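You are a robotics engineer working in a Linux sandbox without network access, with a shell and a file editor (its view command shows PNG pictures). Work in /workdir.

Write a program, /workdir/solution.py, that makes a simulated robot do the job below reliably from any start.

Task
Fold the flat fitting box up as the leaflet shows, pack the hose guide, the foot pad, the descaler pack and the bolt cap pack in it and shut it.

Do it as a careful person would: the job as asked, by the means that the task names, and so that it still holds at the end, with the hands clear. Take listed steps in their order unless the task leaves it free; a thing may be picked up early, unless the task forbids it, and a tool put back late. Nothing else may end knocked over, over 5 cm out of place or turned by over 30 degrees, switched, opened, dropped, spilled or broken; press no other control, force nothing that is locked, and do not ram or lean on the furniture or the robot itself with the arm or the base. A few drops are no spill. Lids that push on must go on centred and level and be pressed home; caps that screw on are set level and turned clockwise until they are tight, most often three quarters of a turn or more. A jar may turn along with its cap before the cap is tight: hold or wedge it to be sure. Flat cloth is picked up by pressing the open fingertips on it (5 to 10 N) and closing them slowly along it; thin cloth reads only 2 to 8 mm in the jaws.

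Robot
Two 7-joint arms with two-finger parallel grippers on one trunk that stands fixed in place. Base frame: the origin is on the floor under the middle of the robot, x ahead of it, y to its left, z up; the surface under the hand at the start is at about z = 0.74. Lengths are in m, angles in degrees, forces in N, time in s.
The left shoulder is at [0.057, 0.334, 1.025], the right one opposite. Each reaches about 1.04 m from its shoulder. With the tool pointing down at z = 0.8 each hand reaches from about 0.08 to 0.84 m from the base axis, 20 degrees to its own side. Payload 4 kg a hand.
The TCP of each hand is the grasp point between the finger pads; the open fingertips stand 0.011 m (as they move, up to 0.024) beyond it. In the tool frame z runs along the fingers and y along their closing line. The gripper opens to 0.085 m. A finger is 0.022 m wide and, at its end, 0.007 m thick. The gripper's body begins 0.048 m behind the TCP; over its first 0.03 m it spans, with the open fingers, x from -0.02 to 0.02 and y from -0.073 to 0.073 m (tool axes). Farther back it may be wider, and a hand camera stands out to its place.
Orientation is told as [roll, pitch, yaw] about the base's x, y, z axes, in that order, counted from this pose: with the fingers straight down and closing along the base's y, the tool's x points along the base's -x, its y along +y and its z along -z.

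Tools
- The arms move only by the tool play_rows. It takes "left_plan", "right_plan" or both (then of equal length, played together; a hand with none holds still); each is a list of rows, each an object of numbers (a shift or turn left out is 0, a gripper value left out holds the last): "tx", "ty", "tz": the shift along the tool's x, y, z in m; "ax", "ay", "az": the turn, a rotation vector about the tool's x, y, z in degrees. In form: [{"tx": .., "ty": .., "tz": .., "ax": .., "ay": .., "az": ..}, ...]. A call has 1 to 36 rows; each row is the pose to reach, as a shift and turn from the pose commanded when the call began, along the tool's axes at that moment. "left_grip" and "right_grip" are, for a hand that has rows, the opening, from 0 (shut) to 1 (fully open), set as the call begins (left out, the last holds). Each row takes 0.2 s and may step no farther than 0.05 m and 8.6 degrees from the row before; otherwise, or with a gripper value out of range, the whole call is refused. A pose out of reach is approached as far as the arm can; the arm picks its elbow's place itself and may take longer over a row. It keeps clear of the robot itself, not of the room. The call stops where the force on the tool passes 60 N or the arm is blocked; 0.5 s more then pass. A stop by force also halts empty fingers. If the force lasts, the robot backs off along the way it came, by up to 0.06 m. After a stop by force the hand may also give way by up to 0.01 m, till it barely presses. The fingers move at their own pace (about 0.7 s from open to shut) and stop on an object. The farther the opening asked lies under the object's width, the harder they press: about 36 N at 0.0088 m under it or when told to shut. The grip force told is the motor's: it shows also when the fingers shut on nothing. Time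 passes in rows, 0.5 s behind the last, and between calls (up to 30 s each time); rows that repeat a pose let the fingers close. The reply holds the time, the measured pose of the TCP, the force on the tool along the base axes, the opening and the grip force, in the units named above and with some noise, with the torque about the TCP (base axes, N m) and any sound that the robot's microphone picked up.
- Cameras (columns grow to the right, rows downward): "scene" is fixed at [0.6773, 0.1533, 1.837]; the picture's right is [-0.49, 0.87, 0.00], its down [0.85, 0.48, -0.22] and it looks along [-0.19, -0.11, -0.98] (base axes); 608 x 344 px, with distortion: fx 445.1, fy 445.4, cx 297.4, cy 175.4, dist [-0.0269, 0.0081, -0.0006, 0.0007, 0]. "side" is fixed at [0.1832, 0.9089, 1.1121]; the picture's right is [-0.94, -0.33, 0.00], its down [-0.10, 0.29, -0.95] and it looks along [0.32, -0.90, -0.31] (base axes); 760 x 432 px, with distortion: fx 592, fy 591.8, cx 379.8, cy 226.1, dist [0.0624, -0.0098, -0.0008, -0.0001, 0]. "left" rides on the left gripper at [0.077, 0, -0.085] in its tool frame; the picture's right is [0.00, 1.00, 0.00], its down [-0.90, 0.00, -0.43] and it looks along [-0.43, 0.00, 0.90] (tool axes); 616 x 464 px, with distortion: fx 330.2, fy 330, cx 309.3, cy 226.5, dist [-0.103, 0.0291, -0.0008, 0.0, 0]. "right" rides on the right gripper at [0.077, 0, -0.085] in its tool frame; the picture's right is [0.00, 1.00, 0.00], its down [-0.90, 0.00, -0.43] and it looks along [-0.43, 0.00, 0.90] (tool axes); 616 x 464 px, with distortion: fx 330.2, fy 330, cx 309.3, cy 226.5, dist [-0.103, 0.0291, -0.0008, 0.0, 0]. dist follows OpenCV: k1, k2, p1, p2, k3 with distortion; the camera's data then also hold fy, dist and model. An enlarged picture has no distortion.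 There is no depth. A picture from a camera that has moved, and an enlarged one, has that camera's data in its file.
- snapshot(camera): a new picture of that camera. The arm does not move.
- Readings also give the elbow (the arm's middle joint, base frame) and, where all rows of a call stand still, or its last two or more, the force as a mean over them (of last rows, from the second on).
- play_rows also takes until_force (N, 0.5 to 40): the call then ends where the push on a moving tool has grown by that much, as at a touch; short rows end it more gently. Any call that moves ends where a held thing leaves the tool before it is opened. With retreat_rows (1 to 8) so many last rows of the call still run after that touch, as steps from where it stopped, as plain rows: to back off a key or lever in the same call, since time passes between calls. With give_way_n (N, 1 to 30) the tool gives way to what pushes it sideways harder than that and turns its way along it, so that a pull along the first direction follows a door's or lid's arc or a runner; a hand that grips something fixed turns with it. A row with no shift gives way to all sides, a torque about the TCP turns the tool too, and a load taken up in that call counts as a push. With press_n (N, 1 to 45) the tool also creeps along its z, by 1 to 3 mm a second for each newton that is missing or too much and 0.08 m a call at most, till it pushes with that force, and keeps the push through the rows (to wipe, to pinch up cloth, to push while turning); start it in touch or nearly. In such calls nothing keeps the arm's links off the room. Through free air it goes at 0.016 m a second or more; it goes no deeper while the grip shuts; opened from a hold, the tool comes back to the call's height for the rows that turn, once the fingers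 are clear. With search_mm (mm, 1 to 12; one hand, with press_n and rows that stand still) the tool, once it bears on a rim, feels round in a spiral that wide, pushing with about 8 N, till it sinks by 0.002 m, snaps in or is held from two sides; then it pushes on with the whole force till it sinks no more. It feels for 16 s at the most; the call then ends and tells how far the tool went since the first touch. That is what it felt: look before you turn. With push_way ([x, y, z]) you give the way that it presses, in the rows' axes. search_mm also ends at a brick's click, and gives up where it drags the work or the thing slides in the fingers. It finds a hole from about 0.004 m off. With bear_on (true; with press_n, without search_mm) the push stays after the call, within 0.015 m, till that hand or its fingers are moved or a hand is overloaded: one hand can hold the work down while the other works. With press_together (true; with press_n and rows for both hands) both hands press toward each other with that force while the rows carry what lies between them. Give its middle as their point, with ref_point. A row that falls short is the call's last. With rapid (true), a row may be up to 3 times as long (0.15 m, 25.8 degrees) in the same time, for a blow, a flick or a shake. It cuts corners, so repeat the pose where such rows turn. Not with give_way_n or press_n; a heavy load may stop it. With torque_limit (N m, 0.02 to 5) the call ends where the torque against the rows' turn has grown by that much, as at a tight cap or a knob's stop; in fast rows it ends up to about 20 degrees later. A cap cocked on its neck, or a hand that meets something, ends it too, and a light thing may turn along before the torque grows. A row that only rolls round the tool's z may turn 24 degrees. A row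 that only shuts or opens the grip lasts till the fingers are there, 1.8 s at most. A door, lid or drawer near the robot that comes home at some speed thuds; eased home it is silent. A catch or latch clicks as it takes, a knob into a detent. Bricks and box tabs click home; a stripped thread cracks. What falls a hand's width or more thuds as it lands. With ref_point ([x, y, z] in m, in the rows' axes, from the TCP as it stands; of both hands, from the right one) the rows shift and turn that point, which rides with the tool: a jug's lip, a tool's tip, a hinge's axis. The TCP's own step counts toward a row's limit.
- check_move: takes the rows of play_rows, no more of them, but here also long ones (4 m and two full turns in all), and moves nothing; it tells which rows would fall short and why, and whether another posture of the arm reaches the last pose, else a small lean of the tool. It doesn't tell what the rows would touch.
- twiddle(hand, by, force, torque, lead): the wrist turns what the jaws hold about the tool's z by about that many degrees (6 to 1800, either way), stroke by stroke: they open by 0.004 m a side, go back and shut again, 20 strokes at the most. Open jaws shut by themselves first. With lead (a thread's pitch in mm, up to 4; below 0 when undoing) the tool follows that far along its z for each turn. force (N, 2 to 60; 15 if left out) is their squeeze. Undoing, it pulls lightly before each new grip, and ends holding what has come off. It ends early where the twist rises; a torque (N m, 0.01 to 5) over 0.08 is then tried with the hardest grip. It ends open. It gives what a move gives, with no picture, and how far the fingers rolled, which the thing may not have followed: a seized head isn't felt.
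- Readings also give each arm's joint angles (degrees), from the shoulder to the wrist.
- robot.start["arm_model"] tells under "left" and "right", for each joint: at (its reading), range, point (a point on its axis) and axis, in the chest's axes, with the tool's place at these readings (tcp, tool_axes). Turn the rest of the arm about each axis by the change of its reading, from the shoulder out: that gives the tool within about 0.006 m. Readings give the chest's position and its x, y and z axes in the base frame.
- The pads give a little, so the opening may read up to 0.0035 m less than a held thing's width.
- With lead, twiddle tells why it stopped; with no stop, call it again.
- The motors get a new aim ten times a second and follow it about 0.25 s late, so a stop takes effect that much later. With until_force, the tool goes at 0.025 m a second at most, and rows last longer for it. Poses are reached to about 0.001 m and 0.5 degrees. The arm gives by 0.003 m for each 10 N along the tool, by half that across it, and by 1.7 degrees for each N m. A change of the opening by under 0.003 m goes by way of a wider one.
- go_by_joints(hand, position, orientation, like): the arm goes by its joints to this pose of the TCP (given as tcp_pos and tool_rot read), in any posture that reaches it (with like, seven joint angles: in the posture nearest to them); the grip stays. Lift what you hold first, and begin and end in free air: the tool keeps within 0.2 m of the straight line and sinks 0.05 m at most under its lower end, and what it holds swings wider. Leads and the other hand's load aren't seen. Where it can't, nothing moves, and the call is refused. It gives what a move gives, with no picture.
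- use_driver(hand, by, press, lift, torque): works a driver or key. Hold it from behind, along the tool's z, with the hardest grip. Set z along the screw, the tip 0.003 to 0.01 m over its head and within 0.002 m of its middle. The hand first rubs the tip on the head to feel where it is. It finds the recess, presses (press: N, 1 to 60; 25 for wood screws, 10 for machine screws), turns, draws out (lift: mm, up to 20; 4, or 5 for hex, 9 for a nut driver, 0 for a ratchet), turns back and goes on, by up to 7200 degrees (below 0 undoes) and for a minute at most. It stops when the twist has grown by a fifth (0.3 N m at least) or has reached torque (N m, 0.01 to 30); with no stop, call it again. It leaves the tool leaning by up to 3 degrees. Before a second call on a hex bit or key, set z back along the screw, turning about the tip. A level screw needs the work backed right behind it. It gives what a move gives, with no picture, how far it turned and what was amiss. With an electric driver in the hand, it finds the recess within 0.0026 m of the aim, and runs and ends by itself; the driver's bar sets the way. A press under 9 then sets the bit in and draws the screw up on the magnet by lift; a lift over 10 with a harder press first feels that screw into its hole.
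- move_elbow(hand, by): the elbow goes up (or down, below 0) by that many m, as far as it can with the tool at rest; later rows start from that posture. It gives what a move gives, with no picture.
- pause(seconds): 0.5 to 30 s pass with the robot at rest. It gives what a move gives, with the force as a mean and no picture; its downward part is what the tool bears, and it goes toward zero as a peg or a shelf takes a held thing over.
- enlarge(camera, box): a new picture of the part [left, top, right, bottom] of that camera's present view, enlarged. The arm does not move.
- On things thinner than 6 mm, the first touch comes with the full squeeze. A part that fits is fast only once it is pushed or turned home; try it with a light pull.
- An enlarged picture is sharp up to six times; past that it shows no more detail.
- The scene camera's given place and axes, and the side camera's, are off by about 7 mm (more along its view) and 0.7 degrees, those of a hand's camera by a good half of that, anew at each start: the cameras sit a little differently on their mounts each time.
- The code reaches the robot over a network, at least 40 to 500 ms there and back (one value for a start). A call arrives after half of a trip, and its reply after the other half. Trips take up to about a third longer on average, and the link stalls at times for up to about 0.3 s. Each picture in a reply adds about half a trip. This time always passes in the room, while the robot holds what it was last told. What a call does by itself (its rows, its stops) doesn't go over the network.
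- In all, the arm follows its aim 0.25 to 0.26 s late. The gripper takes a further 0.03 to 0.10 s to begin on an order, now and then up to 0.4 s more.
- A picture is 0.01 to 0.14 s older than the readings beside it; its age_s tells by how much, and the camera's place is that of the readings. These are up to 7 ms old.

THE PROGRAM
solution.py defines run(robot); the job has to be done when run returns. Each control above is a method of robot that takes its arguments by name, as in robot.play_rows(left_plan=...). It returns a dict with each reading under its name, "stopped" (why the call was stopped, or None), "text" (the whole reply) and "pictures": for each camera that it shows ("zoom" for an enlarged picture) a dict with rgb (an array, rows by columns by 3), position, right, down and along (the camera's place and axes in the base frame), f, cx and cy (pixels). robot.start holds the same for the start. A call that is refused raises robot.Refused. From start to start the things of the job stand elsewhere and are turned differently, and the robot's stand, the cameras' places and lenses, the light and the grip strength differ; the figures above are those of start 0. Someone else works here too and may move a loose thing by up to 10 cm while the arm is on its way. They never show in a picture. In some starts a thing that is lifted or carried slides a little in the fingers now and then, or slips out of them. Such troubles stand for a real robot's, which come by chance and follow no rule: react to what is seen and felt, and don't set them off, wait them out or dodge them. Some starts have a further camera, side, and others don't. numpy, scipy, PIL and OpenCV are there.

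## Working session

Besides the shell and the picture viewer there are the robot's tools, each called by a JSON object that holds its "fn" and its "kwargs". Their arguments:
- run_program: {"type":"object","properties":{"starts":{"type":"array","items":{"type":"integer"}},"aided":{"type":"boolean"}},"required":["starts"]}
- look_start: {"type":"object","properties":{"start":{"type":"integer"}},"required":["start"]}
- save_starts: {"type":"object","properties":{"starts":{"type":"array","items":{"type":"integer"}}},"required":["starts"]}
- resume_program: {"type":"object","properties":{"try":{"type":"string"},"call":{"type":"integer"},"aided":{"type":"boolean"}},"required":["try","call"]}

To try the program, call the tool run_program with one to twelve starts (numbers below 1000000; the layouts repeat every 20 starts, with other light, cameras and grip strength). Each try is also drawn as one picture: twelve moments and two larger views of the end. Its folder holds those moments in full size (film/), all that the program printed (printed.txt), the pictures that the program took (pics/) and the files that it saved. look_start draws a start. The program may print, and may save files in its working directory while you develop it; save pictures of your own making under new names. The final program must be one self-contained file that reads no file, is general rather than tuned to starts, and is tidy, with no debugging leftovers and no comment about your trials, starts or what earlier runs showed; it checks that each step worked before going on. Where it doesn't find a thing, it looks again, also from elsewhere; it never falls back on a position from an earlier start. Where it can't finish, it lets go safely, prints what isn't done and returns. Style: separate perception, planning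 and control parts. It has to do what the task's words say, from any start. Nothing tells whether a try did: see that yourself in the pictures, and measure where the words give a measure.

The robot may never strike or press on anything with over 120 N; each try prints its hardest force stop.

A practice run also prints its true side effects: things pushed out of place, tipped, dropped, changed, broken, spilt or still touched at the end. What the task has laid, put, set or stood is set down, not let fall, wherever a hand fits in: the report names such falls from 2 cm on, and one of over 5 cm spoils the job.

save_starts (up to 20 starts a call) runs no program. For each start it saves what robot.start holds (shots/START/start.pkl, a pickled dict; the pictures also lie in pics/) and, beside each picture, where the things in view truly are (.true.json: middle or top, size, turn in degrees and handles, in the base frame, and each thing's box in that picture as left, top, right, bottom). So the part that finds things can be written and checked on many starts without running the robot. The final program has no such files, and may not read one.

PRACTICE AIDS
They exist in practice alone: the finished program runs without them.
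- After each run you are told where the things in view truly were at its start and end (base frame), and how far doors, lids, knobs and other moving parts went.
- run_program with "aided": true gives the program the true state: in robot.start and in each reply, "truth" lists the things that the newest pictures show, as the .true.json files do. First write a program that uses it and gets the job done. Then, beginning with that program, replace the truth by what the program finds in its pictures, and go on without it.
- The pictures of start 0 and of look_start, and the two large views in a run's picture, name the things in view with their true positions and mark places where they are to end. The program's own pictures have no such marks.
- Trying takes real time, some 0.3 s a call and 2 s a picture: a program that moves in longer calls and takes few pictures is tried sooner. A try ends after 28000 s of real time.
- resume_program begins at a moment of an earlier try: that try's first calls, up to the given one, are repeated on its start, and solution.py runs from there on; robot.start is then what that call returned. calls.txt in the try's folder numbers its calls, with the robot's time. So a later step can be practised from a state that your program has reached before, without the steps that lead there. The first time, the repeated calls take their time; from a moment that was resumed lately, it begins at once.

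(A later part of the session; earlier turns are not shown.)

{"fn": "run_program", "kwargs": {"starts": [190,191,192,193,194,195,196,197,198,199]}}

```text
start 190: the program ran to its end; ended at 615 s after 434 calls; force stops 0; side effects: none; picture: runs/079_start190/film.png
truly, at the start (base frame, m): flat fitting box middle [0.455, 0.208, 0.75], turned 177.0 degrees; hose guide middle [0.589, 0.426, 0.757], turned 3.0 degrees; flat fitting box inside top [0.455, 0.207, 0.752], turned 177.0 degrees; foot pad middle [0.471, 0.473, 0.757], turned 38.0 degrees; descaler pack middle [0.453, -0.174, 0.757], turned -6.0 degrees; bolt cap pack middle [0.584, -0.191, 0.757], turned 86.0 degrees; flat fitting box inner wall middle [0.463, 0.376, 0.75], turned to -0.0 degrees (shut 90.0, open 0.0); flat fitting box wall top middle [0.462, 0.346, 0.75], turned to -0.0 degrees (shut 90.0, open 0.0); flat fitting box front wall middle [0.46, 0.316, 0.75], turned to -0.0 degrees (shut 90.0, open 0.0); flat fitting box lid flap middle [0.439, -0.101, 0.75], turned to 0.0 degrees (shut 90.0, open 0.0); flat fitting box lid middle [0.444, -0.003, 0.75], turned to 0.0 degrees (shut 90.0, open 0.0); flat fitting box left front ear middle [0.576, 0.31, 0.75], turned to -0.0 degrees (shut 90.0, open 0.0); flat fitting box right front ear middle [0.345, 0.321, 0.75], turned to -0.0 degrees (shut 90.0, open 0.0); flat fitting box left lid wing middle [0.549, -0.011, 0.75], turned to 0.0 degrees (shut 90.0, open 0.0); flat fitting box right lid wing middle [0.339, -0.001, 0.75], turned to 0.0 degrees (shut 90.0, open 0.0); flat fitting box back wall middle [0.449, 0.1, 0.75], turned to -0.0 degrees (shut 90.0, open 0.0)
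truly, at the end (base frame, m): flat fitting box middle [0.454, 0.219, 0.75], turned 178.0 degrees; hose guide middle [0.488, 0.251, 0.76], turned -2.0 degrees; flat fitting box inside top [0.454, 0.217, 0.752], turned 178.0 degrees; foot pad middle [0.486, 0.187, 0.76], turned 23.0 degrees; descaler pack middle [0.419, 0.19, 0.76], turned 87.0 degrees; bolt cap pack middle [0.418, 0.253, 0.76], turned 88.0 degrees; flat fitting box wall top middle [0.456, 0.297, 0.803], turned to 92.4 degrees (shut 90.0, open 0.0); flat fitting box back wall middle [0.451, 0.136, 0.777], turned to 87.6 degrees (shut 90.0, open 0.0); flat fitting box front wall middle [0.457, 0.301, 0.777], turned to 89.5 degrees (shut 90.0, open 0.0); flat fitting box lid flap middle [0.456, 0.289, 0.781], turned to 86.9 degrees (shut 90.0, open 0.0); flat fitting box inner wall middle [0.456, 0.294, 0.777], turned to 87.2 degrees (shut 90.0, open 0.0); flat fitting box right back ear middle [0.391, 0.143, 0.777], turned to 89.5 degrees (shut 90.0, open 0.0); flat fitting box left back ear middle [0.511, 0.138, 0.777], turned to 89.5 degrees (shut 90.0, open 0.0); flat fitting box left front ear middle [0.516, 0.295, 0.777], turned to 89.6 degrees (shut 90.0, open 0.0); flat fitting box right front ear middle [0.397, 0.3, 0.777], turned to 89.6 degrees (shut 90.0, open 0.0); flat fitting box lid middle [0.453, 0.212, 0.803], turned to 92.4 degrees (shut 90.0, open 0.0)
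truly, parts that move: flat fitting box inner wall turns from 90 (shut) to 0 (open) degrees: -0 at the start, -0 to 128.5 on the way, 87.2 at the end; flat fitting box wall top turns from 90 (shut) to 0 (open) degrees: -0 at the start, -0 to 94.7 on the way, 92.4 at the end; flat fitting box front wall turns from 90 (shut) to 0 (open) degrees: -0 at the start, -0.1 to 90.5 on the way, 89.5 at the end; flat fitting box lid flap turns from 90 (shut) to 0 (open) degrees: 0 at the start, 0 to 105.2 on the way, 86.9 at the end; flat fitting box lid turns from 90 (shut) to 0 (open) degrees: 0 at the start, -0.6 to 92.4 on the way, 92.4 at the end; flat fitting box left front ear turns from 90 (shut) to 0 (open) degrees: -0 at the start, -78.4 to 148.7 on the way, 89.6 at the end; flat fitting box right front ear turns from 90 (shut) to 0 (open) degrees: -0 at the start, -77 to 149.3 on the way, 89.6 at the end; flat fitting box left lid wing turns from 90 (shut) to 0 (open) degrees: 0 at the start, 0 to 156.9 on the way, 88.2 at the end
The box is folded, packed and shut.

start 191: the program ran to its end; ended at 651 s after 431 calls; force stops 0; side effects: none; picture: runs/079_start191/film.png
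truly, at the start (base frame, m): flat fitting box middle [0.434, 0.205, 0.75], turned 177.0 degrees; hose guide middle [0.559, 0.543, 0.757], turned 156.0 degrees; flat fitting box inside top [0.434, 0.203, 0.752], turned 177.0 degrees; foot pad middle [0.286, 0.421, 0.757], turned -130.0 degrees; descaler pack middle [0.523, -0.242, 0.757], turned -177.0 degrees; bolt cap pack middle [0.296, -0.159, 0.757], turned -91.0 degrees; flat fitting box inner wall middle [0.443, 0.373, 0.75], turned to -0.0 degrees (shut 90.0, open 0.0); flat fitting box wall top middle [0.441, 0.343, 0.75], turned to -0.0 degrees (shut 90.0, open 0.0); flat fitting box front wall middle [0.44, 0.313, 0.75], turned to -0.0 degrees (shut 90.0, open 0.0); flat fitting box left front ear middle [0.555, 0.307, 0.75], turned to -0.0 degrees (shut 90.0, open 0.0); flat fitting box lid middle [0.423, -0.006, 0.75], turned to 0.0 degrees (shut 90.0, open 0.0); flat fitting box right lid wing middle [0.318, -0.004, 0.75], turned to 0.0 degrees (shut 90.0, open 0.0); flat fitting box right front ear middle [0.324, 0.318, 0.75], turned to -0.0 degrees (shut 90.0, open 0.0); flat fitting box lid flap middle [0.419, -0.104, 0.75], turned to 0.0 degrees (shut 90.0, open 0.0); flat fitting box back wall middle [0.429, 0.097, 0.75], turned to -0.0 degrees (shut 90.0, open 0.0); flat fitting box left side middle [0.55, 0.199, 0.75], turned to -0.0 degrees (shut 90.0, open 0.0)
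truly, at the end (base frame, m): flat fitting box middle [0.429, 0.209, 0.75], turned 178.0 degrees; hose guide middle [0.466, 0.24, 0.76], turned 176.0 degrees; flat fitting box inside top [0.429, 0.208, 0.752], turned 178.0 degrees; foot pad middle [0.461, 0.176, 0.76], turned -144.0 degrees; descaler pack middle [0.394, 0.179, 0.76], turned -93.0 degrees; bolt cap pack middle [0.394, 0.242, 0.76], turned -93.0 degrees; flat fitting box wall top middle [0.433, 0.288, 0.803], turned to 92.7 degrees (shut 90.0, open 0.0); flat fitting box back wall middle [0.426, 0.127, 0.777], turned to 87.6 degrees (shut 90.0, open 0.0); flat fitting box front wall middle [0.433, 0.291, 0.777], turned to 89.5 degrees (shut 90.0, open 0.0); flat fitting box inner wall middle [0.433, 0.284, 0.777], turned to 86.5 degrees (shut 90.0, open 0.0); flat fitting box lid flap middle [0.432, 0.279, 0.78], turned to 86.9 degrees (shut 90.0, open 0.0); flat fitting box left back ear middle [0.486, 0.128, 0.777], turned to 89.5 degrees (shut 90.0, open 0.0); flat fitting box left front ear middle [0.492, 0.285, 0.777], turned to 89.6 degrees (shut 90.0, open 0.0); flat fitting box right back ear middle [0.366, 0.133, 0.777], turned to 89.5 degrees (shut 90.0, open 0.0); flat fitting box right front ear middle [0.373, 0.29, 0.777], turned to 89.6 degrees (shut 90.0, open 0.0); flat fitting box lid middle [0.429, 0.202, 0.803], turned to 92.9 degrees (shut 90.0, open 0.0)
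truly, parts that move: flat fitting box inner wall turns from 90 (shut) to 0 (open) degrees: -0 at the start, -0 to 130.2 on the way, 86.5 at the end; flat fitting box wall top turns from 90 (shut) to 0 (open) degrees: -0 at the start, -0 to 94.1 on the way, 92.7 at the end; flat fitting box front wall turns from 90 (shut) to 0 (open) degrees: -0 at the start, -0 to 90.5 on the way, 89.5 at the end; flat fitting box left front ear turns from 90 (shut) to 0 (open) degrees: -0 at the start, -78.8 to 149 on the way, 89.6 at the end; flat fitting box lid turns from 90 (shut) to 0 (open) degrees: 0 at the start, -0.7 to 92.9 on the way, 92.9 at the end; flat fitting box right lid wing turns from 90 (shut) to 0 (open) degrees: 0 at the start, 0 to 154.6 on the way, 88.1 at the end; flat fitting box right front ear turns from 90 (shut) to 0 (open) degrees: -0 at the start, -76.9 to 147.1 on the way, 89.6 at the end; flat fitting box lid flap turns from 90 (shut) to 0 (open) degrees: 0 at the start, 0 to 103.7 on the way, 86.9 at the end
The box is folded, packed and shut.

start 192: the program ran to its end; ended at 765 s after 432 calls; force stops 0; side effects: none; picture: runs/079_start192/film.png
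truly, at the start (base frame, m): flat fitting box middle [0.568, 0.071, 0.75], turned 176.0 degrees; hose guide middle [0.628, 0.332, 0.757], turned -116.0 degrees; flat fitting box inside top [0.568, 0.069, 0.752], turned 176.0 degrees; foot pad middle [0.501, 0.357, 0.757], turned 107.0 degrees; descaler pack middle [0.61, -0.316, 0.757], turned -27.0 degrees; bolt cap pack middle [0.456, -0.353, 0.757], turned 51.0 degrees; flat fitting box lid flap middle [0.545, -0.238, 0.75], turned to 0.0 degrees (shut 90.0, open 0.0); flat fitting box right lid wing middle [0.447, -0.135, 0.75], turned to 0.0 degrees (shut 90.0, open 0.0); flat fitting box lid middle [0.552, -0.14, 0.75], turned to 0.0 degrees (shut 90.0, open 0.0); flat fitting box left lid wing middle [0.656, -0.151, 0.75], turned to 0.0 degrees (shut 90.0, open 0.0); flat fitting box right front ear middle [0.461, 0.187, 0.75], turned to -0.0 degrees (shut 90.0, open 0.0); flat fitting box wall top middle [0.578, 0.208, 0.75], turned to -0.0 degrees (shut 90.0, open 0.0); flat fitting box back wall middle [0.56, -0.037, 0.75], turned to -0.0 degrees (shut 90.0, open 0.0); flat fitting box inner wall middle [0.58, 0.238, 0.75], turned to -0.0 degrees (shut 90.0, open 0.0); flat fitting box front wall middle [0.576, 0.179, 0.75], turned to -0.0 degrees (shut 90.0, open 0.0); flat fitting box right back ear middle [0.445, -0.028, 0.75], turned to 0.0 degrees (shut 90.0, open 0.0)
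truly, at the end (base frame, m): flat fitting box middle [0.569, 0.075, 0.75], turned 177.0 degrees; hose guide middle [0.597, 0.105, 0.76], turned 177.0 degrees; flat fitting box inside top [0.569, 0.073, 0.752], turned 177.0 degrees; foot pad middle [0.6, 0.041, 0.76], turned 92.0 degrees; descaler pack middle [0.529, 0.045, 0.76], turned -92.0 degrees; bolt cap pack middle [0.531, 0.109, 0.76], turned 86.0 degrees; flat fitting box wall top middle [0.573, 0.153, 0.803], turned to 91.4 degrees (shut 90.0, open 0.0); flat fitting box back wall middle [0.566, -0.008, 0.777], turned to 87.6 degrees (shut 90.0, open 0.0); flat fitting box front wall middle [0.573, 0.156, 0.777], turned to 89.5 degrees (shut 90.0, open 0.0); flat fitting box lid flap middle [0.572, 0.145, 0.782], turned to 87.5 degrees (shut 90.0, open 0.0); flat fitting box inner wall middle [0.573, 0.149, 0.777], turned to 87.9 degrees (shut 90.0, open 0.0); flat fitting box left back ear middle [0.626, -0.006, 0.777], turned to 89.5 degrees (shut 90.0, open 0.0); flat fitting box left front ear middle [0.633, 0.15, 0.777], turned to 89.6 degrees (shut 90.0, open 0.0); flat fitting box right back ear middle [0.506, -0.001, 0.777], turned to 89.5 degrees (shut 90.0, open 0.0); flat fitting box right front ear middle [0.513, 0.156, 0.777], turned to 89.6 degrees (shut 90.0, open 0.0); flat fitting box lid middle [0.569, 0.068, 0.804], turned to 92.2 degrees (shut 90.0, open 0.0)
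truly, parts that move: flat fitting box lid flap turns from 90 (shut) to 0 (open) degrees: 0 at the start, 0 to 105.9 on the way, 87.5 at the end; flat fitting box right lid wing turns from 90 (shut) to 0 (open) degrees: 0 at the start, 0 to 156 on the way, 89.3 at the end; flat fitting box lid turns from 90 (shut) to 0 (open) degrees: 0 at the start, -0.5 to 92.2 on the way, 92.2 at the end; flat fitting box left lid wing turns from 90 (shut) to 0 (open) degrees: 0 at the start, 0 to 156.9 on the way, 89.6 at the end; flat fitting box right front ear turns from 90 (shut) to 0 (open) degrees: -0 at the start, -75 to 149 on the way, 89.6 at the end; flat fitting box wall top turns from 90 (shut) to 0 (open) degrees: -0 at the start, -0 to 92.7 on the way, 91.4 at the end; flat fitting box back wall turns from 90 (shut) to 0 (open) degrees: -0 at the start, -0.2 to 90.6 on the way, 87.6 at the end; flat fitting box inner wall turns from 90 (shut) to 0 (open) degrees: -0 at the start, -0 to 130.4 on the way, 87.9 at the end
The box is folded, packed and shut.

start 193: the program ran to its end; ended at 664 s after 433 calls; force stops 0; side effects: none; picture: runs/079_start193/film.png
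truly, at the start (base frame, m): flat fitting box middle [0.441, 0.045, 0.75], turned 179.0 degrees; hose guide middle [0.555, 0.382, 0.757], turned -38.0 degrees; flat fitting box inside top [0.441, 0.043, 0.752], turned 179.0 degrees; foot pad middle [0.373, 0.391, 0.757], turned -17.0 degrees; descaler pack middle [0.31, -0.349, 0.757], turned -88.0 degrees; bolt cap pack middle [0.345, -0.449, 0.757], turned -94.0 degrees; flat fitting box inner wall middle [0.443, 0.213, 0.75], turned to -0.0 degrees (shut 90.0, open 0.0); flat fitting box left front ear middle [0.558, 0.151, 0.75], turned to -0.0 degrees (shut 90.0, open 0.0); flat fitting box wall top middle [0.442, 0.183, 0.75], turned to -0.0 degrees (shut 90.0, open 0.0); flat fitting box front wall middle [0.442, 0.153, 0.75], turned to -0.0 degrees (shut 90.0, open 0.0); flat fitting box lid middle [0.439, -0.166, 0.75], turned to 0.0 degrees (shut 90.0, open 0.0); flat fitting box back wall middle [0.44, -0.063, 0.75], turned to -0.0 degrees (shut 90.0, open 0.0); flat fitting box right lid wing middle [0.334, -0.169, 0.75], turned to 0.0 degrees (shut 90.0, open 0.0); flat fitting box left lid wing middle [0.544, -0.171, 0.75], turned to 0.0 degrees (shut 90.0, open 0.0); flat fitting box lid flap middle [0.438, -0.265, 0.75], turned to 0.0 degrees (shut 90.0, open 0.0); flat fitting box right back ear middle [0.324, -0.061, 0.75], turned to 0.0 degrees (shut 90.0, open 0.0)
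truly, at the end (base frame, m): flat fitting box middle [0.443, 0.048, 0.75], turned -179.0 degrees; hose guide middle [0.47, 0.083, 0.76], turned 1.0 degrees; flat fitting box inside top [0.443, 0.046, 0.752], turned -179.0 degrees; foot pad middle [0.474, 0.019, 0.76], turned -32.0 degrees; descaler pack middle [0.407, 0.019, 0.76], turned -89.0 degrees; bolt cap pack middle [0.402, 0.082, 0.76], turned -89.0 degrees; flat fitting box wall top middle [0.441, 0.127, 0.803], turned to 92.6 degrees (shut 90.0, open 0.0); flat fitting box front wall middle [0.441, 0.13, 0.777], turned to 89.5 degrees (shut 90.0, open 0.0); flat fitting box back wall middle [0.444, -0.035, 0.777], turned to 87.6 degrees (shut 90.0, open 0.0); flat fitting box lid flap middle [0.442, 0.118, 0.783], turned to 87.7 degrees (shut 90.0, open 0.0); flat fitting box inner wall middle [0.442, 0.123, 0.777], turned to 86.6 degrees (shut 90.0, open 0.0); flat fitting box left front ear middle [0.501, 0.128, 0.777], turned to 89.6 degrees (shut 90.0, open 0.0); flat fitting box right front ear middle [0.382, 0.125, 0.777], turned to 89.6 degrees (shut 90.0, open 0.0); flat fitting box right back ear middle [0.384, -0.031, 0.777], turned to 89.5 degrees (shut 90.0, open 0.0); flat fitting box left back ear middle [0.504, -0.029, 0.777], turned to 89.5 degrees (shut 90.0, open 0.0); flat fitting box lid middle [0.443, 0.041, 0.804], turned to 92.0 degrees (shut 90.0, open 0.0)
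truly, parts that move: flat fitting box inner wall turns from 90 (shut) to 0 (open) degrees: -0 at the start, -0 to 129.1 on the way, 86.6 at the end; flat fitting box left front ear turns from 90 (shut) to 0 (open) degrees: -0 at the start, -78.7 to 150.1 on the way, 89.6 at the end; flat fitting box wall top turns from 90 (shut) to 0 (open) degrees: -0 at the start, -0 to 94 on the way, 92.6 at the end; flat fitting box front wall turns from 90 (shut) to 0 (open) degrees: -0 at the start, -0 to 90.6 on the way, 89.5 at the end; flat fitting box lid turns from 90 (shut) to 0 (open) degrees: 0 at the start, -0.9 to 92 on the way, 92 at the end; flat fitting box back wall turns from 90 (shut) to 0 (open) degrees: -0 at the start, -0.2 to 90.6 on the way, 87.6 at the end; flat fitting box right lid wing turns from 90 (shut) to 0 (open) degrees: 0 at the start, 0 to 152.9 on the way, 88.1 at the end; flat fitting box left lid wing turns from 90 (shut) to 0 (open) degrees: 0 at the start, 0 to 154.7 on the way, 88 at the end
The box is folded, packed and shut.

start 194: the program ran to its end; ended at 856 s after 449 calls; force stops 0; side effects: none; picture: runs/079_start194/film.png
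truly, at the start (base frame, m): flat fitting box middle [0.497, 0.077, 0.75], turned -179.0 degrees; hose guide middle [0.567, 0.385, 0.757], turned 179.0 degrees; flat fitting box inside top [0.497, 0.076, 0.752], turned -179.0 degrees; foot pad middle [0.438, 0.336, 0.757], turned 19.0 degrees; descaler pack middle [0.645, -0.363, 0.757], turned -104.0 degrees; bolt cap pack middle [0.363, -0.319, 0.757], turned -93.0 degrees; flat fitting box inner wall middle [0.495, 0.245, 0.75], turned to 0.0 degrees (shut 90.0, open 0.0); flat fitting box wall top middle [0.495, 0.215, 0.75], turned to -0.0 degrees (shut 90.0, open 0.0); flat fitting box front wall middle [0.495, 0.186, 0.75], turned to -0.0 degrees (shut 90.0, open 0.0); flat fitting box right lid wing middle [0.394, -0.139, 0.75], turned to 0.0 degrees (shut 90.0, open 0.0); flat fitting box right front ear middle [0.38, 0.183, 0.75], turned to -0.0 degrees (shut 90.0, open 0.0); flat fitting box lid middle [0.499, -0.134, 0.75], turned to 0.0 degrees (shut 90.0, open 0.0); flat fitting box left front ear middle [0.611, 0.186, 0.75], turned to -0.0 degrees (shut 90.0, open 0.0); flat fitting box lid flap middle [0.5, -0.232, 0.75], turned to 0.0 degrees (shut 90.0, open 0.0); flat fitting box right back ear middle [0.382, -0.032, 0.75], turned to 0.0 degrees (shut 90.0, open 0.0); flat fitting box back wall middle [0.498, -0.031, 0.75], turned to -0.0 degrees (shut 90.0, open 0.0)
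truly, at the end (base frame, m): flat fitting box middle [0.489, 0.08, 0.75], turned -179.0 degrees; hose guide middle [0.519, 0.112, 0.76], turned -180.0 degrees; flat fitting box inside top [0.489, 0.078, 0.752], turned -179.0 degrees; foot pad middle [0.52, 0.047, 0.76], turned 4.0 degrees; descaler pack middle [0.454, 0.048, 0.76], turned -88.0 degrees; bolt cap pack middle [0.45, 0.113, 0.76], turned -89.0 degrees; flat fitting box wall top middle [0.487, 0.159, 0.803], turned to 93.5 degrees (shut 90.0, open 0.0); flat fitting box front wall middle [0.487, 0.162, 0.777], turned to 89.5 degrees (shut 90.0, open 0.0); flat fitting box lid flap middle [0.488, 0.15, 0.782], turned to 87.6 degrees (shut 90.0, open 0.0); flat fitting box back wall middle [0.491, -0.003, 0.777], turned to 87.6 degrees (shut 90.0, open 0.0); flat fitting box inner wall middle [0.487, 0.155, 0.777], turned to 85.8 degrees (shut 90.0, open 0.0); flat fitting box left front ear middle [0.547, 0.16, 0.777], turned to 89.6 degrees (shut 90.0, open 0.0); flat fitting box right front ear middle [0.428, 0.157, 0.777], turned to 89.6 degrees (shut 90.0, open 0.0); flat fitting box left back ear middle [0.551, 0.003, 0.777], turned to 89.5 degrees (shut 90.0, open 0.0); flat fitting box right back ear middle [0.431, 0.0, 0.777], turned to 89.5 degrees (shut 90.0, open 0.0); flat fitting box lid middle [0.489, 0.073, 0.804], turned to 92.1 degrees (shut 90.0, open 0.0)
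truly, parts that move: flat fitting box inner wall turns from 90 (shut) to 0 (open) degrees: 0 at the start, 0 to 129.5 on the way, 85.8 at the end; flat fitting box wall top turns from 90 (shut) to 0 (open) degrees: -0 at the start, -0 to 94.7 on the way, 93.5 at the end; flat fitting box front wall turns from 90 (shut) to 0 (open) degrees: -0 at the start, -0.1 to 90.5 on the way, 89.5 at the end; flat fitting box right lid wing turns from 90 (shut) to 0 (open) degrees: 0 at the start, 0 to 154.9 on the way, 88.8 at the end; flat fitting box right front ear turns from 90 (shut) to 0 (open) degrees: -0 at the start, -75.9 to 150.3 on the way, 89.6 at the end; flat fitting box lid turns from 90 (shut) to 0 (open) degrees: 0 at the start, -0.7 to 92.1 on the way, 92.1 at the end; flat fitting box left front ear turns from 90 (shut) to 0 (open) degrees: -0 at the start, -78.1 to 148.1 on the way, 89.6 at the end; flat fitting box lid flap turns from 90 (shut) to 0 (open) degrees: 0 at the start, 0 to 104.3 on the way, 87.6 at the end
Trouble in "pack the foot pad": the fingers missed the foot pad
The box is folded, packed and shut.

start 195: the program ran to its end; ended at 621 s after 430 calls; force stops 0; side effects: none; picture: runs/079_start195/film.png
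truly, at the start (base frame, m): flat fitting box middle [0.422, 0.162, 0.75], turned -178.0 degrees; hose guide middle [0.38, 0.466, 0.757], turned 9.0 degrees; flat fitting box inside top [0.422, 0.16, 0.752], turned -178.0 degrees; foot pad middle [0.276, 0.444, 0.757], turned 130.0 degrees; descaler pack middle [0.587, -0.269, 0.757], turned -123.0 degrees; bolt cap pack middle [0.315, -0.248, 0.757], turned -102.0 degrees; flat fitting box inner wall middle [0.416, 0.329, 0.75], turned to -0.0 degrees (shut 90.0, open 0.0); flat fitting box left front ear middle [0.534, 0.274, 0.75], turned to -0.0 degrees (shut 90.0, open 0.0); flat fitting box wall top middle [0.417, 0.3, 0.75], turned to -0.0 degrees (shut 90.0, open 0.0); flat fitting box lid middle [0.43, -0.049, 0.75], turned to 0.0 degrees (shut 90.0, open 0.0); flat fitting box front wall middle [0.418, 0.27, 0.75], turned to -0.0 degrees (shut 90.0, open 0.0); flat fitting box lid flap middle [0.433, -0.148, 0.75], turned to 0.0 degrees (shut 90.0, open 0.0); flat fitting box left lid wing middle [0.535, -0.049, 0.75], turned to 0.0 degrees (shut 90.0, open 0.0); flat fitting box back wall middle [0.426, 0.054, 0.75], turned to -0.0 degrees (shut 90.0, open 0.0); flat fitting box right lid wing middle [0.325, -0.056, 0.75], turned to 0.0 degrees (shut 90.0, open 0.0); flat fitting box left back ear middle [0.542, 0.059, 0.75], turned to 0.0 degrees (shut 90.0, open 0.0)
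truly, at the end (base frame, m): flat fitting box middle [0.421, 0.169, 0.75], turned -177.0 degrees; hose guide middle [0.447, 0.203, 0.76], turned 5.0 degrees; flat fitting box inside top [0.421, 0.168, 0.752], turned -177.0 degrees; foot pad middle [0.453, 0.142, 0.76], turned 115.0 degrees; descaler pack middle [0.385, 0.134, 0.76], turned -88.0 degrees; bolt cap pack middle [0.379, 0.197, 0.76], turned -88.0 degrees; flat fitting box wall top middle [0.416, 0.248, 0.803], turned to 93.3 degrees (shut 90.0, open 0.0); flat fitting box front wall middle [0.416, 0.251, 0.777], turned to 89.5 degrees (shut 90.0, open 0.0); flat fitting box back wall middle [0.426, 0.087, 0.777], turned to 87.6 degrees (shut 90.0, open 0.0); flat fitting box lid flap middle [0.417, 0.239, 0.782], turned to 87.5 degrees (shut 90.0, open 0.0); flat fitting box inner wall middle [0.417, 0.244, 0.777], turned to 86.0 degrees (shut 90.0, open 0.0); flat fitting box right front ear middle [0.357, 0.244, 0.777], turned to 89.6 degrees (shut 90.0, open 0.0); flat fitting box left front ear middle [0.476, 0.251, 0.777], turned to 89.6 degrees (shut 90.0, open 0.0); flat fitting box left back ear middle [0.485, 0.095, 0.777], turned to 89.5 degrees (shut 90.0, open 0.0); flat fitting box right back ear middle [0.366, 0.088, 0.777], turned to 89.5 degrees (shut 90.0, open 0.0); flat fitting box lid middle [0.421, 0.162, 0.804], turned to 92.2 degrees (shut 90.0, open 0.0)
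truly, parts that move: flat fitting box inner wall turns from 90 (shut) to 0 (open) degrees: -0 at the start, -0 to 130.7 on the way, 86 at the end; flat fitting box left front ear turns from 90 (shut) to 0 (open) degrees: -0 at the start, -78.5 to 149.2 on the way, 89.6 at the end; flat fitting box wall top turns from 90 (shut) to 0 (open) degrees: -0 at the start, -0 to 94.7 on the way, 93.3 at the end; flat fitting box lid turns from 90 (shut) to 0 (open) degrees: 0 at the start, -0.9 to 92.2 on the way, 92.2 at the end; flat fitting box front wall turns from 90 (shut) to 0 (open) degrees: -0 at the start, -0.2 to 90.5 on the way, 89.5 at the end; flat fitting box lid flap turns from 90 (shut) to 0 (open) degrees: 0 at the start, 0 to 103.3 on the way, 87.5 at the end; flat fitting box left lid wing turns from 90 (shut) to 0 (open) degrees: 0 at the start, 0 to 156 on the way, 88.4 at the end; flat fitting box back wall turns from 90 (shut) to 0 (open) degrees: -0 at the start, -0.2 to 90.6 on the way, 87.6 at the end
The box is folded, packed and shut.

start 196: the program ran to its end; ended at 743 s after 487 calls; force stops 0; side effects: none; picture: runs/079_start196/film.png
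truly, at the start (base frame, m): flat fitting box middle [0.432, 0.071, 0.75], turned -179.0 degrees; hose guide middle [0.565, 0.281, 0.757], turned 19.0 degrees; flat fitting box inside top [0.432, 0.069, 0.752], turned -179.0 degrees; foot pad middle [0.449, 0.412, 0.757], turned 73.0 degrees; descaler pack middle [0.463, -0.377, 0.757], turned 35.0 degrees; bolt cap pack middle [0.548, -0.314, 0.757], turned 80.0 degrees; flat fitting box wall top middle [0.431, 0.209, 0.75], turned to -0.0 degrees (shut 90.0, open 0.0); flat fitting box left front ear middle [0.546, 0.179, 0.75], turned to -0.0 degrees (shut 90.0, open 0.0); flat fitting box inner wall middle [0.43, 0.238, 0.75], turned to -0.0 degrees (shut 90.0, open 0.0); flat fitting box front wall middle [0.431, 0.179, 0.75], turned to -0.0 degrees (shut 90.0, open 0.0); flat fitting box lid middle [0.434, -0.141, 0.75], turned to 0.0 degrees (shut 90.0, open 0.0); flat fitting box lid flap middle [0.435, -0.239, 0.75], turned to 0.0 degrees (shut 90.0, open 0.0); flat fitting box left lid wing middle [0.539, -0.143, 0.75], turned to 0.0 degrees (shut 90.0, open 0.0); flat fitting box right lid wing middle [0.329, -0.145, 0.75], turned to 0.0 degrees (shut 90.0, open 0.0); flat fitting box back wall middle [0.433, -0.038, 0.75], turned to -0.0 degrees (shut 90.0, open 0.0); flat fitting box left side middle [0.548, 0.072, 0.75], turned to -0.0 degrees (shut 90.0, open 0.0)
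truly, at the end (base frame, m): flat fitting box middle [0.429, 0.078, 0.75], turned -177.0 degrees; hose guide middle [0.46, 0.114, 0.76], turned 6.0 degrees; flat fitting box inside top [0.429, 0.076, 0.752], turned -177.0 degrees; foot pad middle [0.46, 0.047, 0.76], turned 58.0 degrees; descaler pack middle [0.395, 0.044, 0.76], turned 93.0 degrees; bolt cap pack middle [0.389, 0.11, 0.76], turned 93.0 degrees; flat fitting box wall top middle [0.425, 0.156, 0.803], turned to 93.2 degrees (shut 90.0, open 0.0); flat fitting box front wall middle [0.425, 0.16, 0.777], turned to 89.5 degrees (shut 90.0, open 0.0); flat fitting box back wall middle [0.433, -0.005, 0.777], turned to 87.6 degrees (shut 90.0, open 0.0); flat fitting box lid flap middle [0.425, 0.148, 0.782], turned to 87.4 degrees (shut 90.0, open 0.0); flat fitting box inner wall middle [0.425, 0.153, 0.777], turned to 86.0 degrees (shut 90.0, open 0.0); flat fitting box left front ear middle [0.485, 0.159, 0.777], turned to 89.6 degrees (shut 90.0, open 0.0); flat fitting box left back ear middle [0.493, 0.003, 0.777], turned to 89.5 degrees (shut 90.0, open 0.0); flat fitting box right front ear middle [0.365, 0.153, 0.777], turned to 89.6 degrees (shut 90.0, open 0.0); flat fitting box right back ear middle [0.373, -0.003, 0.777], turned to 89.5 degrees (shut 90.0, open 0.0); flat fitting box lid middle [0.429, 0.071, 0.804], turned to 92.3 degrees (shut 90.0, open 0.0)
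truly, parts that move: flat fitting box wall top turns from 90 (shut) to 0 (open) degrees: -0 at the start, -0 to 94.7 on the way, 93.2 at the end; flat fitting box left front ear turns from 90 (shut) to 0 (open) degrees: -0 at the start, -78.6 to 147.6 on the way, 89.6 at the end; flat fitting box inner wall turns from 90 (shut) to 0 (open) degrees: -0 at the start, -0 to 130.7 on the way, 86 at the end; flat fitting box front wall turns from 90 (shut) to 0 (open) degrees: -0 at the start, -0.1 to 90.5 on the way, 89.5 at the end; flat fitting box lid turns from 90 (shut) to 0 (open) degrees: 0 at the start, -0.9 to 92.3 on the way, 92.3 at the end; flat fitting box lid flap turns from 90 (shut) to 0 (open) degrees: 0 at the start, 0 to 103.8 on the way, 87.4 at the end; flat fitting box left lid wing turns from 90 (shut) to 0 (open) degrees: 0 at the start, 0 to 155.2 on the way, 88.1 at the end; flat fitting box right lid wing turns from 90 (shut) to 0 (open) degrees: 0 at the start, 0 to 155.2 on the way, 88.2 at the end
Trouble in "pack the hose guide": a move was stopped: stopped in row 10 (left hand): the held thing left the tool; the commanded pose is now the measured one
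Trouble in "pack the descaler pack": a move was stopped: stopped in row 26 (right hand): the held thing left the tool; the commanded pose is now the measured one
Trouble in "pack the bolt cap pack": a move was stopped: stopped in row 32 (right hand): the held thing left the tool; the commanded pose is now the measured one
The box is folded, packed and shut.

start 197: the program ran to its end; ended at 623 s after 435 calls; force stops 0; side effects: none; picture: runs/079_start197/film.png
truly, at the start (base frame, m): flat fitting box middle [0.487, 0.02, 0.75], turned 178.0 degrees; hose guide middle [0.524, 0.39, 0.757], turned -19.0 degrees; flat fitting box inside top [0.487, 0.018, 0.752], turned 178.0 degrees; foot pad middle [0.377, 0.323, 0.757], turned 101.0 degrees; descaler pack middle [0.587, -0.348, 0.757], turned 179.0 degrees; bolt cap pack middle [0.525, -0.479, 0.757], turned 89.0 degrees; flat fitting box lid middle [0.48, -0.191, 0.75], turned to 0.0 degrees (shut 90.0, open 0.0); flat fitting box wall top middle [0.492, 0.158, 0.75], turned to -0.0 degrees (shut 90.0, open 0.0); flat fitting box inner wall middle [0.493, 0.187, 0.75], turned to -0.0 degrees (shut 90.0, open 0.0); flat fitting box front wall middle [0.491, 0.128, 0.75], turned to -0.0 degrees (shut 90.0, open 0.0); flat fitting box left lid wing middle [0.585, -0.198, 0.75], turned to 0.0 degrees (shut 90.0, open 0.0); flat fitting box back wall middle [0.484, -0.088, 0.75], turned to -0.0 degrees (shut 90.0, open 0.0); flat fitting box left front ear middle [0.606, 0.123, 0.75], turned to -0.0 degrees (shut 90.0, open 0.0); flat fitting box lid flap middle [0.477, -0.29, 0.75], turned to 0.0 degrees (shut 90.0, open 0.0); flat fitting box left back ear middle [0.599, -0.092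, 0.75], turned to 0.0 degrees (shut 90.0, open 0.0); flat fitting box right lid wing middle [0.375, -0.191, 0.75], turned to 0.0 degrees (shut 90.0, open 0.0)
truly, at the end (base frame, m): flat fitting box middle [0.486, 0.024, 0.75], turned -180.0 degrees; hose guide middle [0.52, 0.054, 0.76], turned 4.0 degrees; flat fitting box inside top [0.486, 0.022, 0.752], turned -180.0 degrees; foot pad middle [0.516, -0.006, 0.76], turned 87.0 degrees; descaler pack middle [0.451, -0.006, 0.76], turned -90.0 degrees; bolt cap pack middle [0.448, 0.056, 0.76], turned 90.0 degrees; flat fitting box wall top middle [0.486, 0.102, 0.803], turned to 93.2 degrees (shut 90.0, open 0.0); flat fitting box front wall middle [0.486, 0.106, 0.777], turned to 89.5 degrees (shut 90.0, open 0.0); flat fitting box back wall middle [0.486, -0.059, 0.777], turned to 87.6 degrees (shut 90.0, open 0.0); flat fitting box lid flap middle [0.486, 0.094, 0.782], turned to 87.5 degrees (shut 90.0, open 0.0); flat fitting box inner wall middle [0.486, 0.098, 0.777], turned to 86.0 degrees (shut 90.0, open 0.0); flat fitting box left front ear middle [0.546, 0.102, 0.777], turned to 89.6 degrees (shut 90.0, open 0.0); flat fitting box right front ear middle [0.426, 0.102, 0.777], turned to 89.6 degrees (shut 90.0, open 0.0); flat fitting box left back ear middle [0.546, -0.055, 0.777], turned to 89.5 degrees (shut 90.0, open 0.0); flat fitting box right back ear middle [0.426, -0.055, 0.777], turned to 89.5 degrees (shut 90.0, open 0.0); flat fitting box lid middle [0.486, 0.017, 0.804], turned to 92.2 degrees (shut 90.0, open 0.0)
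truly, parts that move: flat fitting box lid turns from 90 (shut) to 0 (open) degrees: 0 at the start, -0.9 to 92.2 on the way, 92.2 at the end; flat fitting box wall top turns from 90 (shut) to 0 (open) degrees: -0 at the start, -0 to 94.7 on the way, 93.2 at the end; flat fitting box inner wall turns from 90 (shut) to 0 (open) degrees: -0 at the start, -0 to 133.7 on the way, 86 at the end; flat fitting box front wall turns from 90 (shut) to 0 (open) degrees: -0 at the start, -0 to 90.6 on the way, 89.5 at the end; flat fitting box left lid wing turns from 90 (shut) to 0 (open) degrees: 0 at the start, 0 to 154.9 on the way, 88 at the end; flat fitting box back wall turns from 90 (shut) to 0 (open) degrees: -0 at the start, -0.2 to 90.5 on the way, 87.6 at the end; flat fitting box left front ear turns from 90 (shut) to 0 (open) degrees: -0 at the start, -78.7 to 151.6 on the way, 89.6 at the end; flat fitting box lid flap turns from 90 (shut) to 0 (open) degrees: 0 at the start, 0 to 104.6 on the way, 87.5 at the end
The box is folded, packed and shut.

start 198: the program ran to its end; ended at 596 s after 438 calls; force stops 0; side effects: none; picture: runs/079_start198/film.png
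truly, at the start (base frame, m): flat fitting box middle [0.44, 0.061, 0.75], turned -178.0 degrees; hose guide middle [0.409, 0.297, 0.757], turned 141.0 degrees; flat fitting box inside top [0.44, 0.059, 0.752], turned -178.0 degrees; foot pad middle [0.33, 0.402, 0.757], turned 122.0 degrees; descaler pack middle [0.417, -0.439, 0.757], turned 119.0 degrees; bolt cap pack middle [0.37, -0.353, 0.757], turned 125.0 degrees; flat fitting box left front ear middle [0.551, 0.173, 0.75], turned to -0.0 degrees (shut 90.0, open 0.0); flat fitting box wall top middle [0.434, 0.199, 0.75], turned to -0.0 degrees (shut 90.0, open 0.0); flat fitting box front wall middle [0.435, 0.169, 0.75], turned to -0.0 degrees (shut 90.0, open 0.0); flat fitting box inner wall middle [0.433, 0.228, 0.75], turned to -0.0 degrees (shut 90.0, open 0.0); flat fitting box left side middle [0.555, 0.066, 0.75], turned to -0.0 degrees (shut 90.0, open 0.0); flat fitting box right front ear middle [0.32, 0.163, 0.75], turned to -0.0 degrees (shut 90.0, open 0.0); leaflet middle [0.703, 0.003, 0.882], turned -88.0 degrees; flat fitting box lid middle [0.449, -0.15, 0.75], turned to 0.0 degrees (shut 90.0, open 0.0); fitting box kit board middle [0.533, -0.004, 0.744], turned -88.0 degrees; flat fitting box lid flap middle [0.453, -0.249, 0.75], turned to 0.0 degrees (shut 90.0, open 0.0)
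truly, at the end (base frame, m): flat fitting box middle [0.434, 0.067, 0.75], turned -175.0 degrees; hose guide middle [0.467, 0.103, 0.76], turned -177.0 degrees; flat fitting box inside top [0.435, 0.065, 0.752], turned -175.0 degrees; foot pad middle [0.469, 0.036, 0.76], turned 108.0 degrees; descaler pack middle [0.4, 0.033, 0.76], turned 95.0 degrees; bolt cap pack middle [0.395, 0.098, 0.76], turned 94.0 degrees; flat fitting box wall top middle [0.428, 0.145, 0.803], turned to 93.3 degrees (shut 90.0, open 0.0); flat fitting box back wall middle [0.441, -0.016, 0.777], turned to 87.6 degrees (shut 90.0, open 0.0); flat fitting box front wall middle [0.428, 0.148, 0.777], turned to 89.5 degrees (shut 90.0, open 0.0); flat fitting box lid flap middle [0.429, 0.137, 0.781], turned to 87.3 degrees (shut 90.0, open 0.0); flat fitting box inner wall middle [0.428, 0.141, 0.777], turned to 85.9 degrees (shut 90.0, open 0.0); flat fitting box left front ear middle [0.487, 0.15, 0.777], turned to 89.6 degrees (shut 90.0, open 0.0); flat fitting box right back ear middle [0.381, -0.017, 0.777], turned to 89.5 degrees (shut 90.0, open 0.0); flat fitting box left back ear middle [0.501, -0.007, 0.777], turned to 89.5 degrees (shut 90.0, open 0.0); flat fitting box right front ear middle [0.368, 0.14, 0.777], turned to 89.6 degrees (shut 90.0, open 0.0); flat fitting box lid middle [0.435, 0.059, 0.803], turned to 92.4 degrees (shut 90.0, open 0.0)
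truly, parts that move: flat fitting box left front ear turns from 90 (shut) to 0 (open) degrees: -0 at the start, -78.4 to 151.5 on the way, 89.6 at the end; flat fitting box wall top turns from 90 (shut) to 0 (open) degrees: -0 at the start, -0 to 94.3 on the way, 93.3 at the end; flat fitting box front wall turns from 90 (shut) to 0 (open) degrees: -0 at the start, -0.1 to 90.6 on the way, 89.5 at the end; flat fitting box inner wall turns from 90 (shut) to 0 (open) degrees: -0 at the start, -0 to 127.2 on the way, 85.9 at the end; flat fitting box left side turns from 90 (shut) to 0 (open) degrees: -0 at the start, -0 to 161 on the way, 89.7 at the end; flat fitting box right front ear turns from 90 (shut) to 0 (open) degrees: -0 at the start, -76.4 to 151.4 on the way, 89.6 at the end; flat fitting box lid turns from 90 (shut) to 0 (open) degrees: 0 at the start, -1 to 92.4 on the way, 92.4 at the end; flat fitting box lid flap turns from 90 (shut) to 0 (open) degrees: 0 at the start, 0 to 103.5 on the way, 87.3 at the end
The box is folded, packed and shut.

start 199: the program ran to its end; ended at 649 s after 431 calls; force stops 0; side effects: none; picture: runs/079_start199/film.png
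truly, at the start (base frame, m): flat fitting box middle [0.463, 0.122, 0.75], turned 180.0 degrees; hose guide middle [0.553, 0.352, 0.757], turned 158.0 degrees; flat fitting box inside top [0.463, 0.12, 0.752], turned 180.0 degrees; foot pad middle [0.407, 0.432, 0.757], turned 112.0 degrees; descaler pack middle [0.58, -0.26, 0.757], turned -133.0 degrees; bolt cap pack middle [0.372, -0.268, 0.757], turned 109.0 degrees; flat fitting box inner wall middle [0.465, 0.289, 0.75], turned to -0.0 degrees (shut 90.0, open 0.0); flat fitting box wall top middle [0.464, 0.26, 0.75], turned to -0.0 degrees (shut 90.0, open 0.0); flat fitting box front wall middle [0.464, 0.23, 0.75], turned to -0.0 degrees (shut 90.0, open 0.0); flat fitting box left front ear middle [0.58, 0.229, 0.75], turned to -0.0 degrees (shut 90.0, open 0.0); flat fitting box lid middle [0.462, -0.089, 0.75], turned to 0.0 degrees (shut 90.0, open 0.0); flat fitting box right lid wing middle [0.357, -0.092, 0.75], turned to 0.0 degrees (shut 90.0, open 0.0); flat fitting box lid flap middle [0.461, -0.188, 0.75], turned to 0.0 degrees (shut 90.0, open 0.0); flat fitting box right front ear middle [0.349, 0.23, 0.75], turned to -0.0 degrees (shut 90.0, open 0.0); flat fitting box back wall middle [0.463, 0.014, 0.75], turned to -0.0 degrees (shut 90.0, open 0.0); flat fitting box left lid wing middle [0.567, -0.093, 0.75], turned to 0.0 degrees (shut 90.0, open 0.0)
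truly, at the end (base frame, m): flat fitting box middle [0.459, 0.128, 0.75], turned -179.0 degrees; hose guide middle [0.492, 0.159, 0.76], turned 178.0 degrees; flat fitting box inside top [0.46, 0.127, 0.752], turned -179.0 degrees; foot pad middle [0.493, 0.1, 0.76], turned 98.0 degrees; descaler pack middle [0.424, 0.096, 0.76], turned -90.0 degrees; bolt cap pack middle [0.421, 0.162, 0.76], turned 90.0 degrees; flat fitting box wall top middle [0.459, 0.207, 0.803], turned to 92.6 degrees (shut 90.0, open 0.0); flat fitting box back wall middle [0.46, 0.046, 0.777], turned to 87.6 degrees (shut 90.0, open 0.0); flat fitting box front wall middle [0.459, 0.21, 0.777], turned to 89.5 degrees (shut 90.0, open 0.0); flat fitting box lid flap middle [0.459, 0.198, 0.782], turned to 87.4 degrees (shut 90.0, open 0.0); flat fitting box inner wall middle [0.459, 0.203, 0.777], turned to 86.6 degrees (shut 90.0, open 0.0); flat fitting box left front ear middle [0.518, 0.207, 0.777], turned to 89.6 degrees (shut 90.0, open 0.0); flat fitting box right back ear middle [0.401, 0.049, 0.777], turned to 89.5 degrees (shut 90.0, open 0.0); flat fitting box left back ear middle [0.52, 0.051, 0.777], turned to 89.5 degrees (shut 90.0, open 0.0); flat fitting box right front ear middle [0.399, 0.206, 0.777], turned to 89.6 degrees (shut 90.0, open 0.0); flat fitting box lid middle [0.46, 0.121, 0.804], turned to 92.3 degrees (shut 90.0, open 0.0)
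truly, parts that move: flat fitting box inner wall turns from 90 (shut) to 0 (open) degrees: -0 at the start, -0 to 133 on the way, 86.6 at the end; flat fitting box wall top turns from 90 (shut) to 0 (open) degrees: -0 at the start, -0 to 94 on the way, 92.6 at the end; flat fitting box front wall turns from 90 (shut) to 0 (open) degrees: -0 at the start, -0.1 to 90.5 on the way, 89.5 at the end; flat fitting box left front ear turns from 90 (shut) to 0 (open) degrees: -0 at the start, -78.1 to 147.1 on the way, 89.6 at the end; flat fitting box lid turns from 90 (shut) to 0 (open) degrees: 0 at the start, -0.8 to 92.3 on the way, 92.3 at the end; flat fitting box right lid wing turns from 90 (shut) to 0 (open) degrees: 0 at the start, 0 to 154.3 on the way, 88 at the end; flat fitting box lid flap turns from 90 (shut) to 0 (open) degrees: 0 at the start, 0 to 104.2 on the way, 87.4 at the end; flat fitting box right front ear turns from 90 (shut) to 0 (open) degrees: -0 at the start, -75.6 to 146.6 on the way, 89.6 at the end
The box is folded, packed and shut.
```

```bash
cd /workdir; md5sum solution.py runs/079_start199/solution.py; ls hack.py resume.txt 2>/dev/null; grep -nE "#" solution.py | grep -viE "^[0-9]+:\s*# (=|-){10}" | cut -c1-170; head -n 16 solution.py; cat runs/079_start19*/printed.txt | sort | uniq -c | cut -c1-150
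```

```text
0430011baa072672c3fa54417b5c0f3f  solution.py
0430011baa072672c3fa54417b5c0f3f  runs/079_start199/solution.py
215:# A part is gripped at `grip`, across its `width`, along the direction `across` of its own frame.
216:# It looks the same when turned by `period`, and can be pressed on at `top`.
251:TYPICAL_TINT = 0.37     # log of red over blue on the card; the board is bluer by TINT_SPAN
543:        if part is PARTS['hose guide']:     # the foot pad's rim would pass for the guide's bow
672:ARM_FOLDED, ARM_STRETCHED = 255.0, 712.0    # from the shoulder to the wrist, with some reserve
673:TRAVEL = 125.0      # a height of the fingertips that clears all panels but the raised lid
743:        if self.out[0] == FAR:      # the leaflet stands close behind the far edges
919:GRIP_HEIGHT = 3.5       # of the fingertips over a part's underside
920:CARRY_LOW, CARRY_HIGH = 42.0, 98.0      # even a part that hangs tilted then clears the walls
921:AMPLE = 4.0     # room beside the fingers
1014:GIVE = 0.62     # mm that an arm gives for each newton at the fingertips
1186:# Where a hand bears down to keep the box in place, and where the other one waits meanwhile.
1197:# Places and yaws of the left and the right hand for looking at the whole table.
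1205:SPRUNG = 18     # a panel that stands up this far lets the shut fingers in behind it
1206:RAISED = 36     # the front wall stays up this far once it has stood upright
1207:HELD_UP = 80    # only its tabs keep the front wall up this far
1208:SEATED = 57.0   # a fingertip that presses on the front wall gets this low once the tabs are fully in
1209:LID_UP = 17     # from this angle of the back wall on, the shut fingers get in under the lid
1703:        highest = 12 if self.retries < 2 else PART_HEIGHT + 4     # it may have to lie on a part that has shifted
"""Folds the flat fitting box, packs four parts into it and shuts it.

Lengths are in mm, angles in degrees, forces in N. The box frame has its origin under the
middle of the box's floor; u points away from the robot, v toward the front wall, z up.

Parts of this file: geometry, the things of the job, perception, planning, control, the job.
"""
import re
from collections import namedtuple
from functools import partial

import cv2
import numpy as np
from scipy.spatial.transform import Rotation

# ======================================================================== geometry
     10 The box is folded, packed and shut.
      1 Trouble in "pack the bolt cap pack": a move was stopped: stopped in row 32 (right hand): the held thing left the tool; the commanded pose is n
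      1 Trouble in "pack the descaler pack": a move was stopped: stopped in row 26 (right hand): the held thing left the tool; the commanded pose is n
      1 Trouble in "pack the foot pad": the fingers missed the foot pad
      1 Trouble in "pack the hose guide": a move was stopped: stopped in row 10 (left hand): the held thing left the tool; the commanded pose is now t
```

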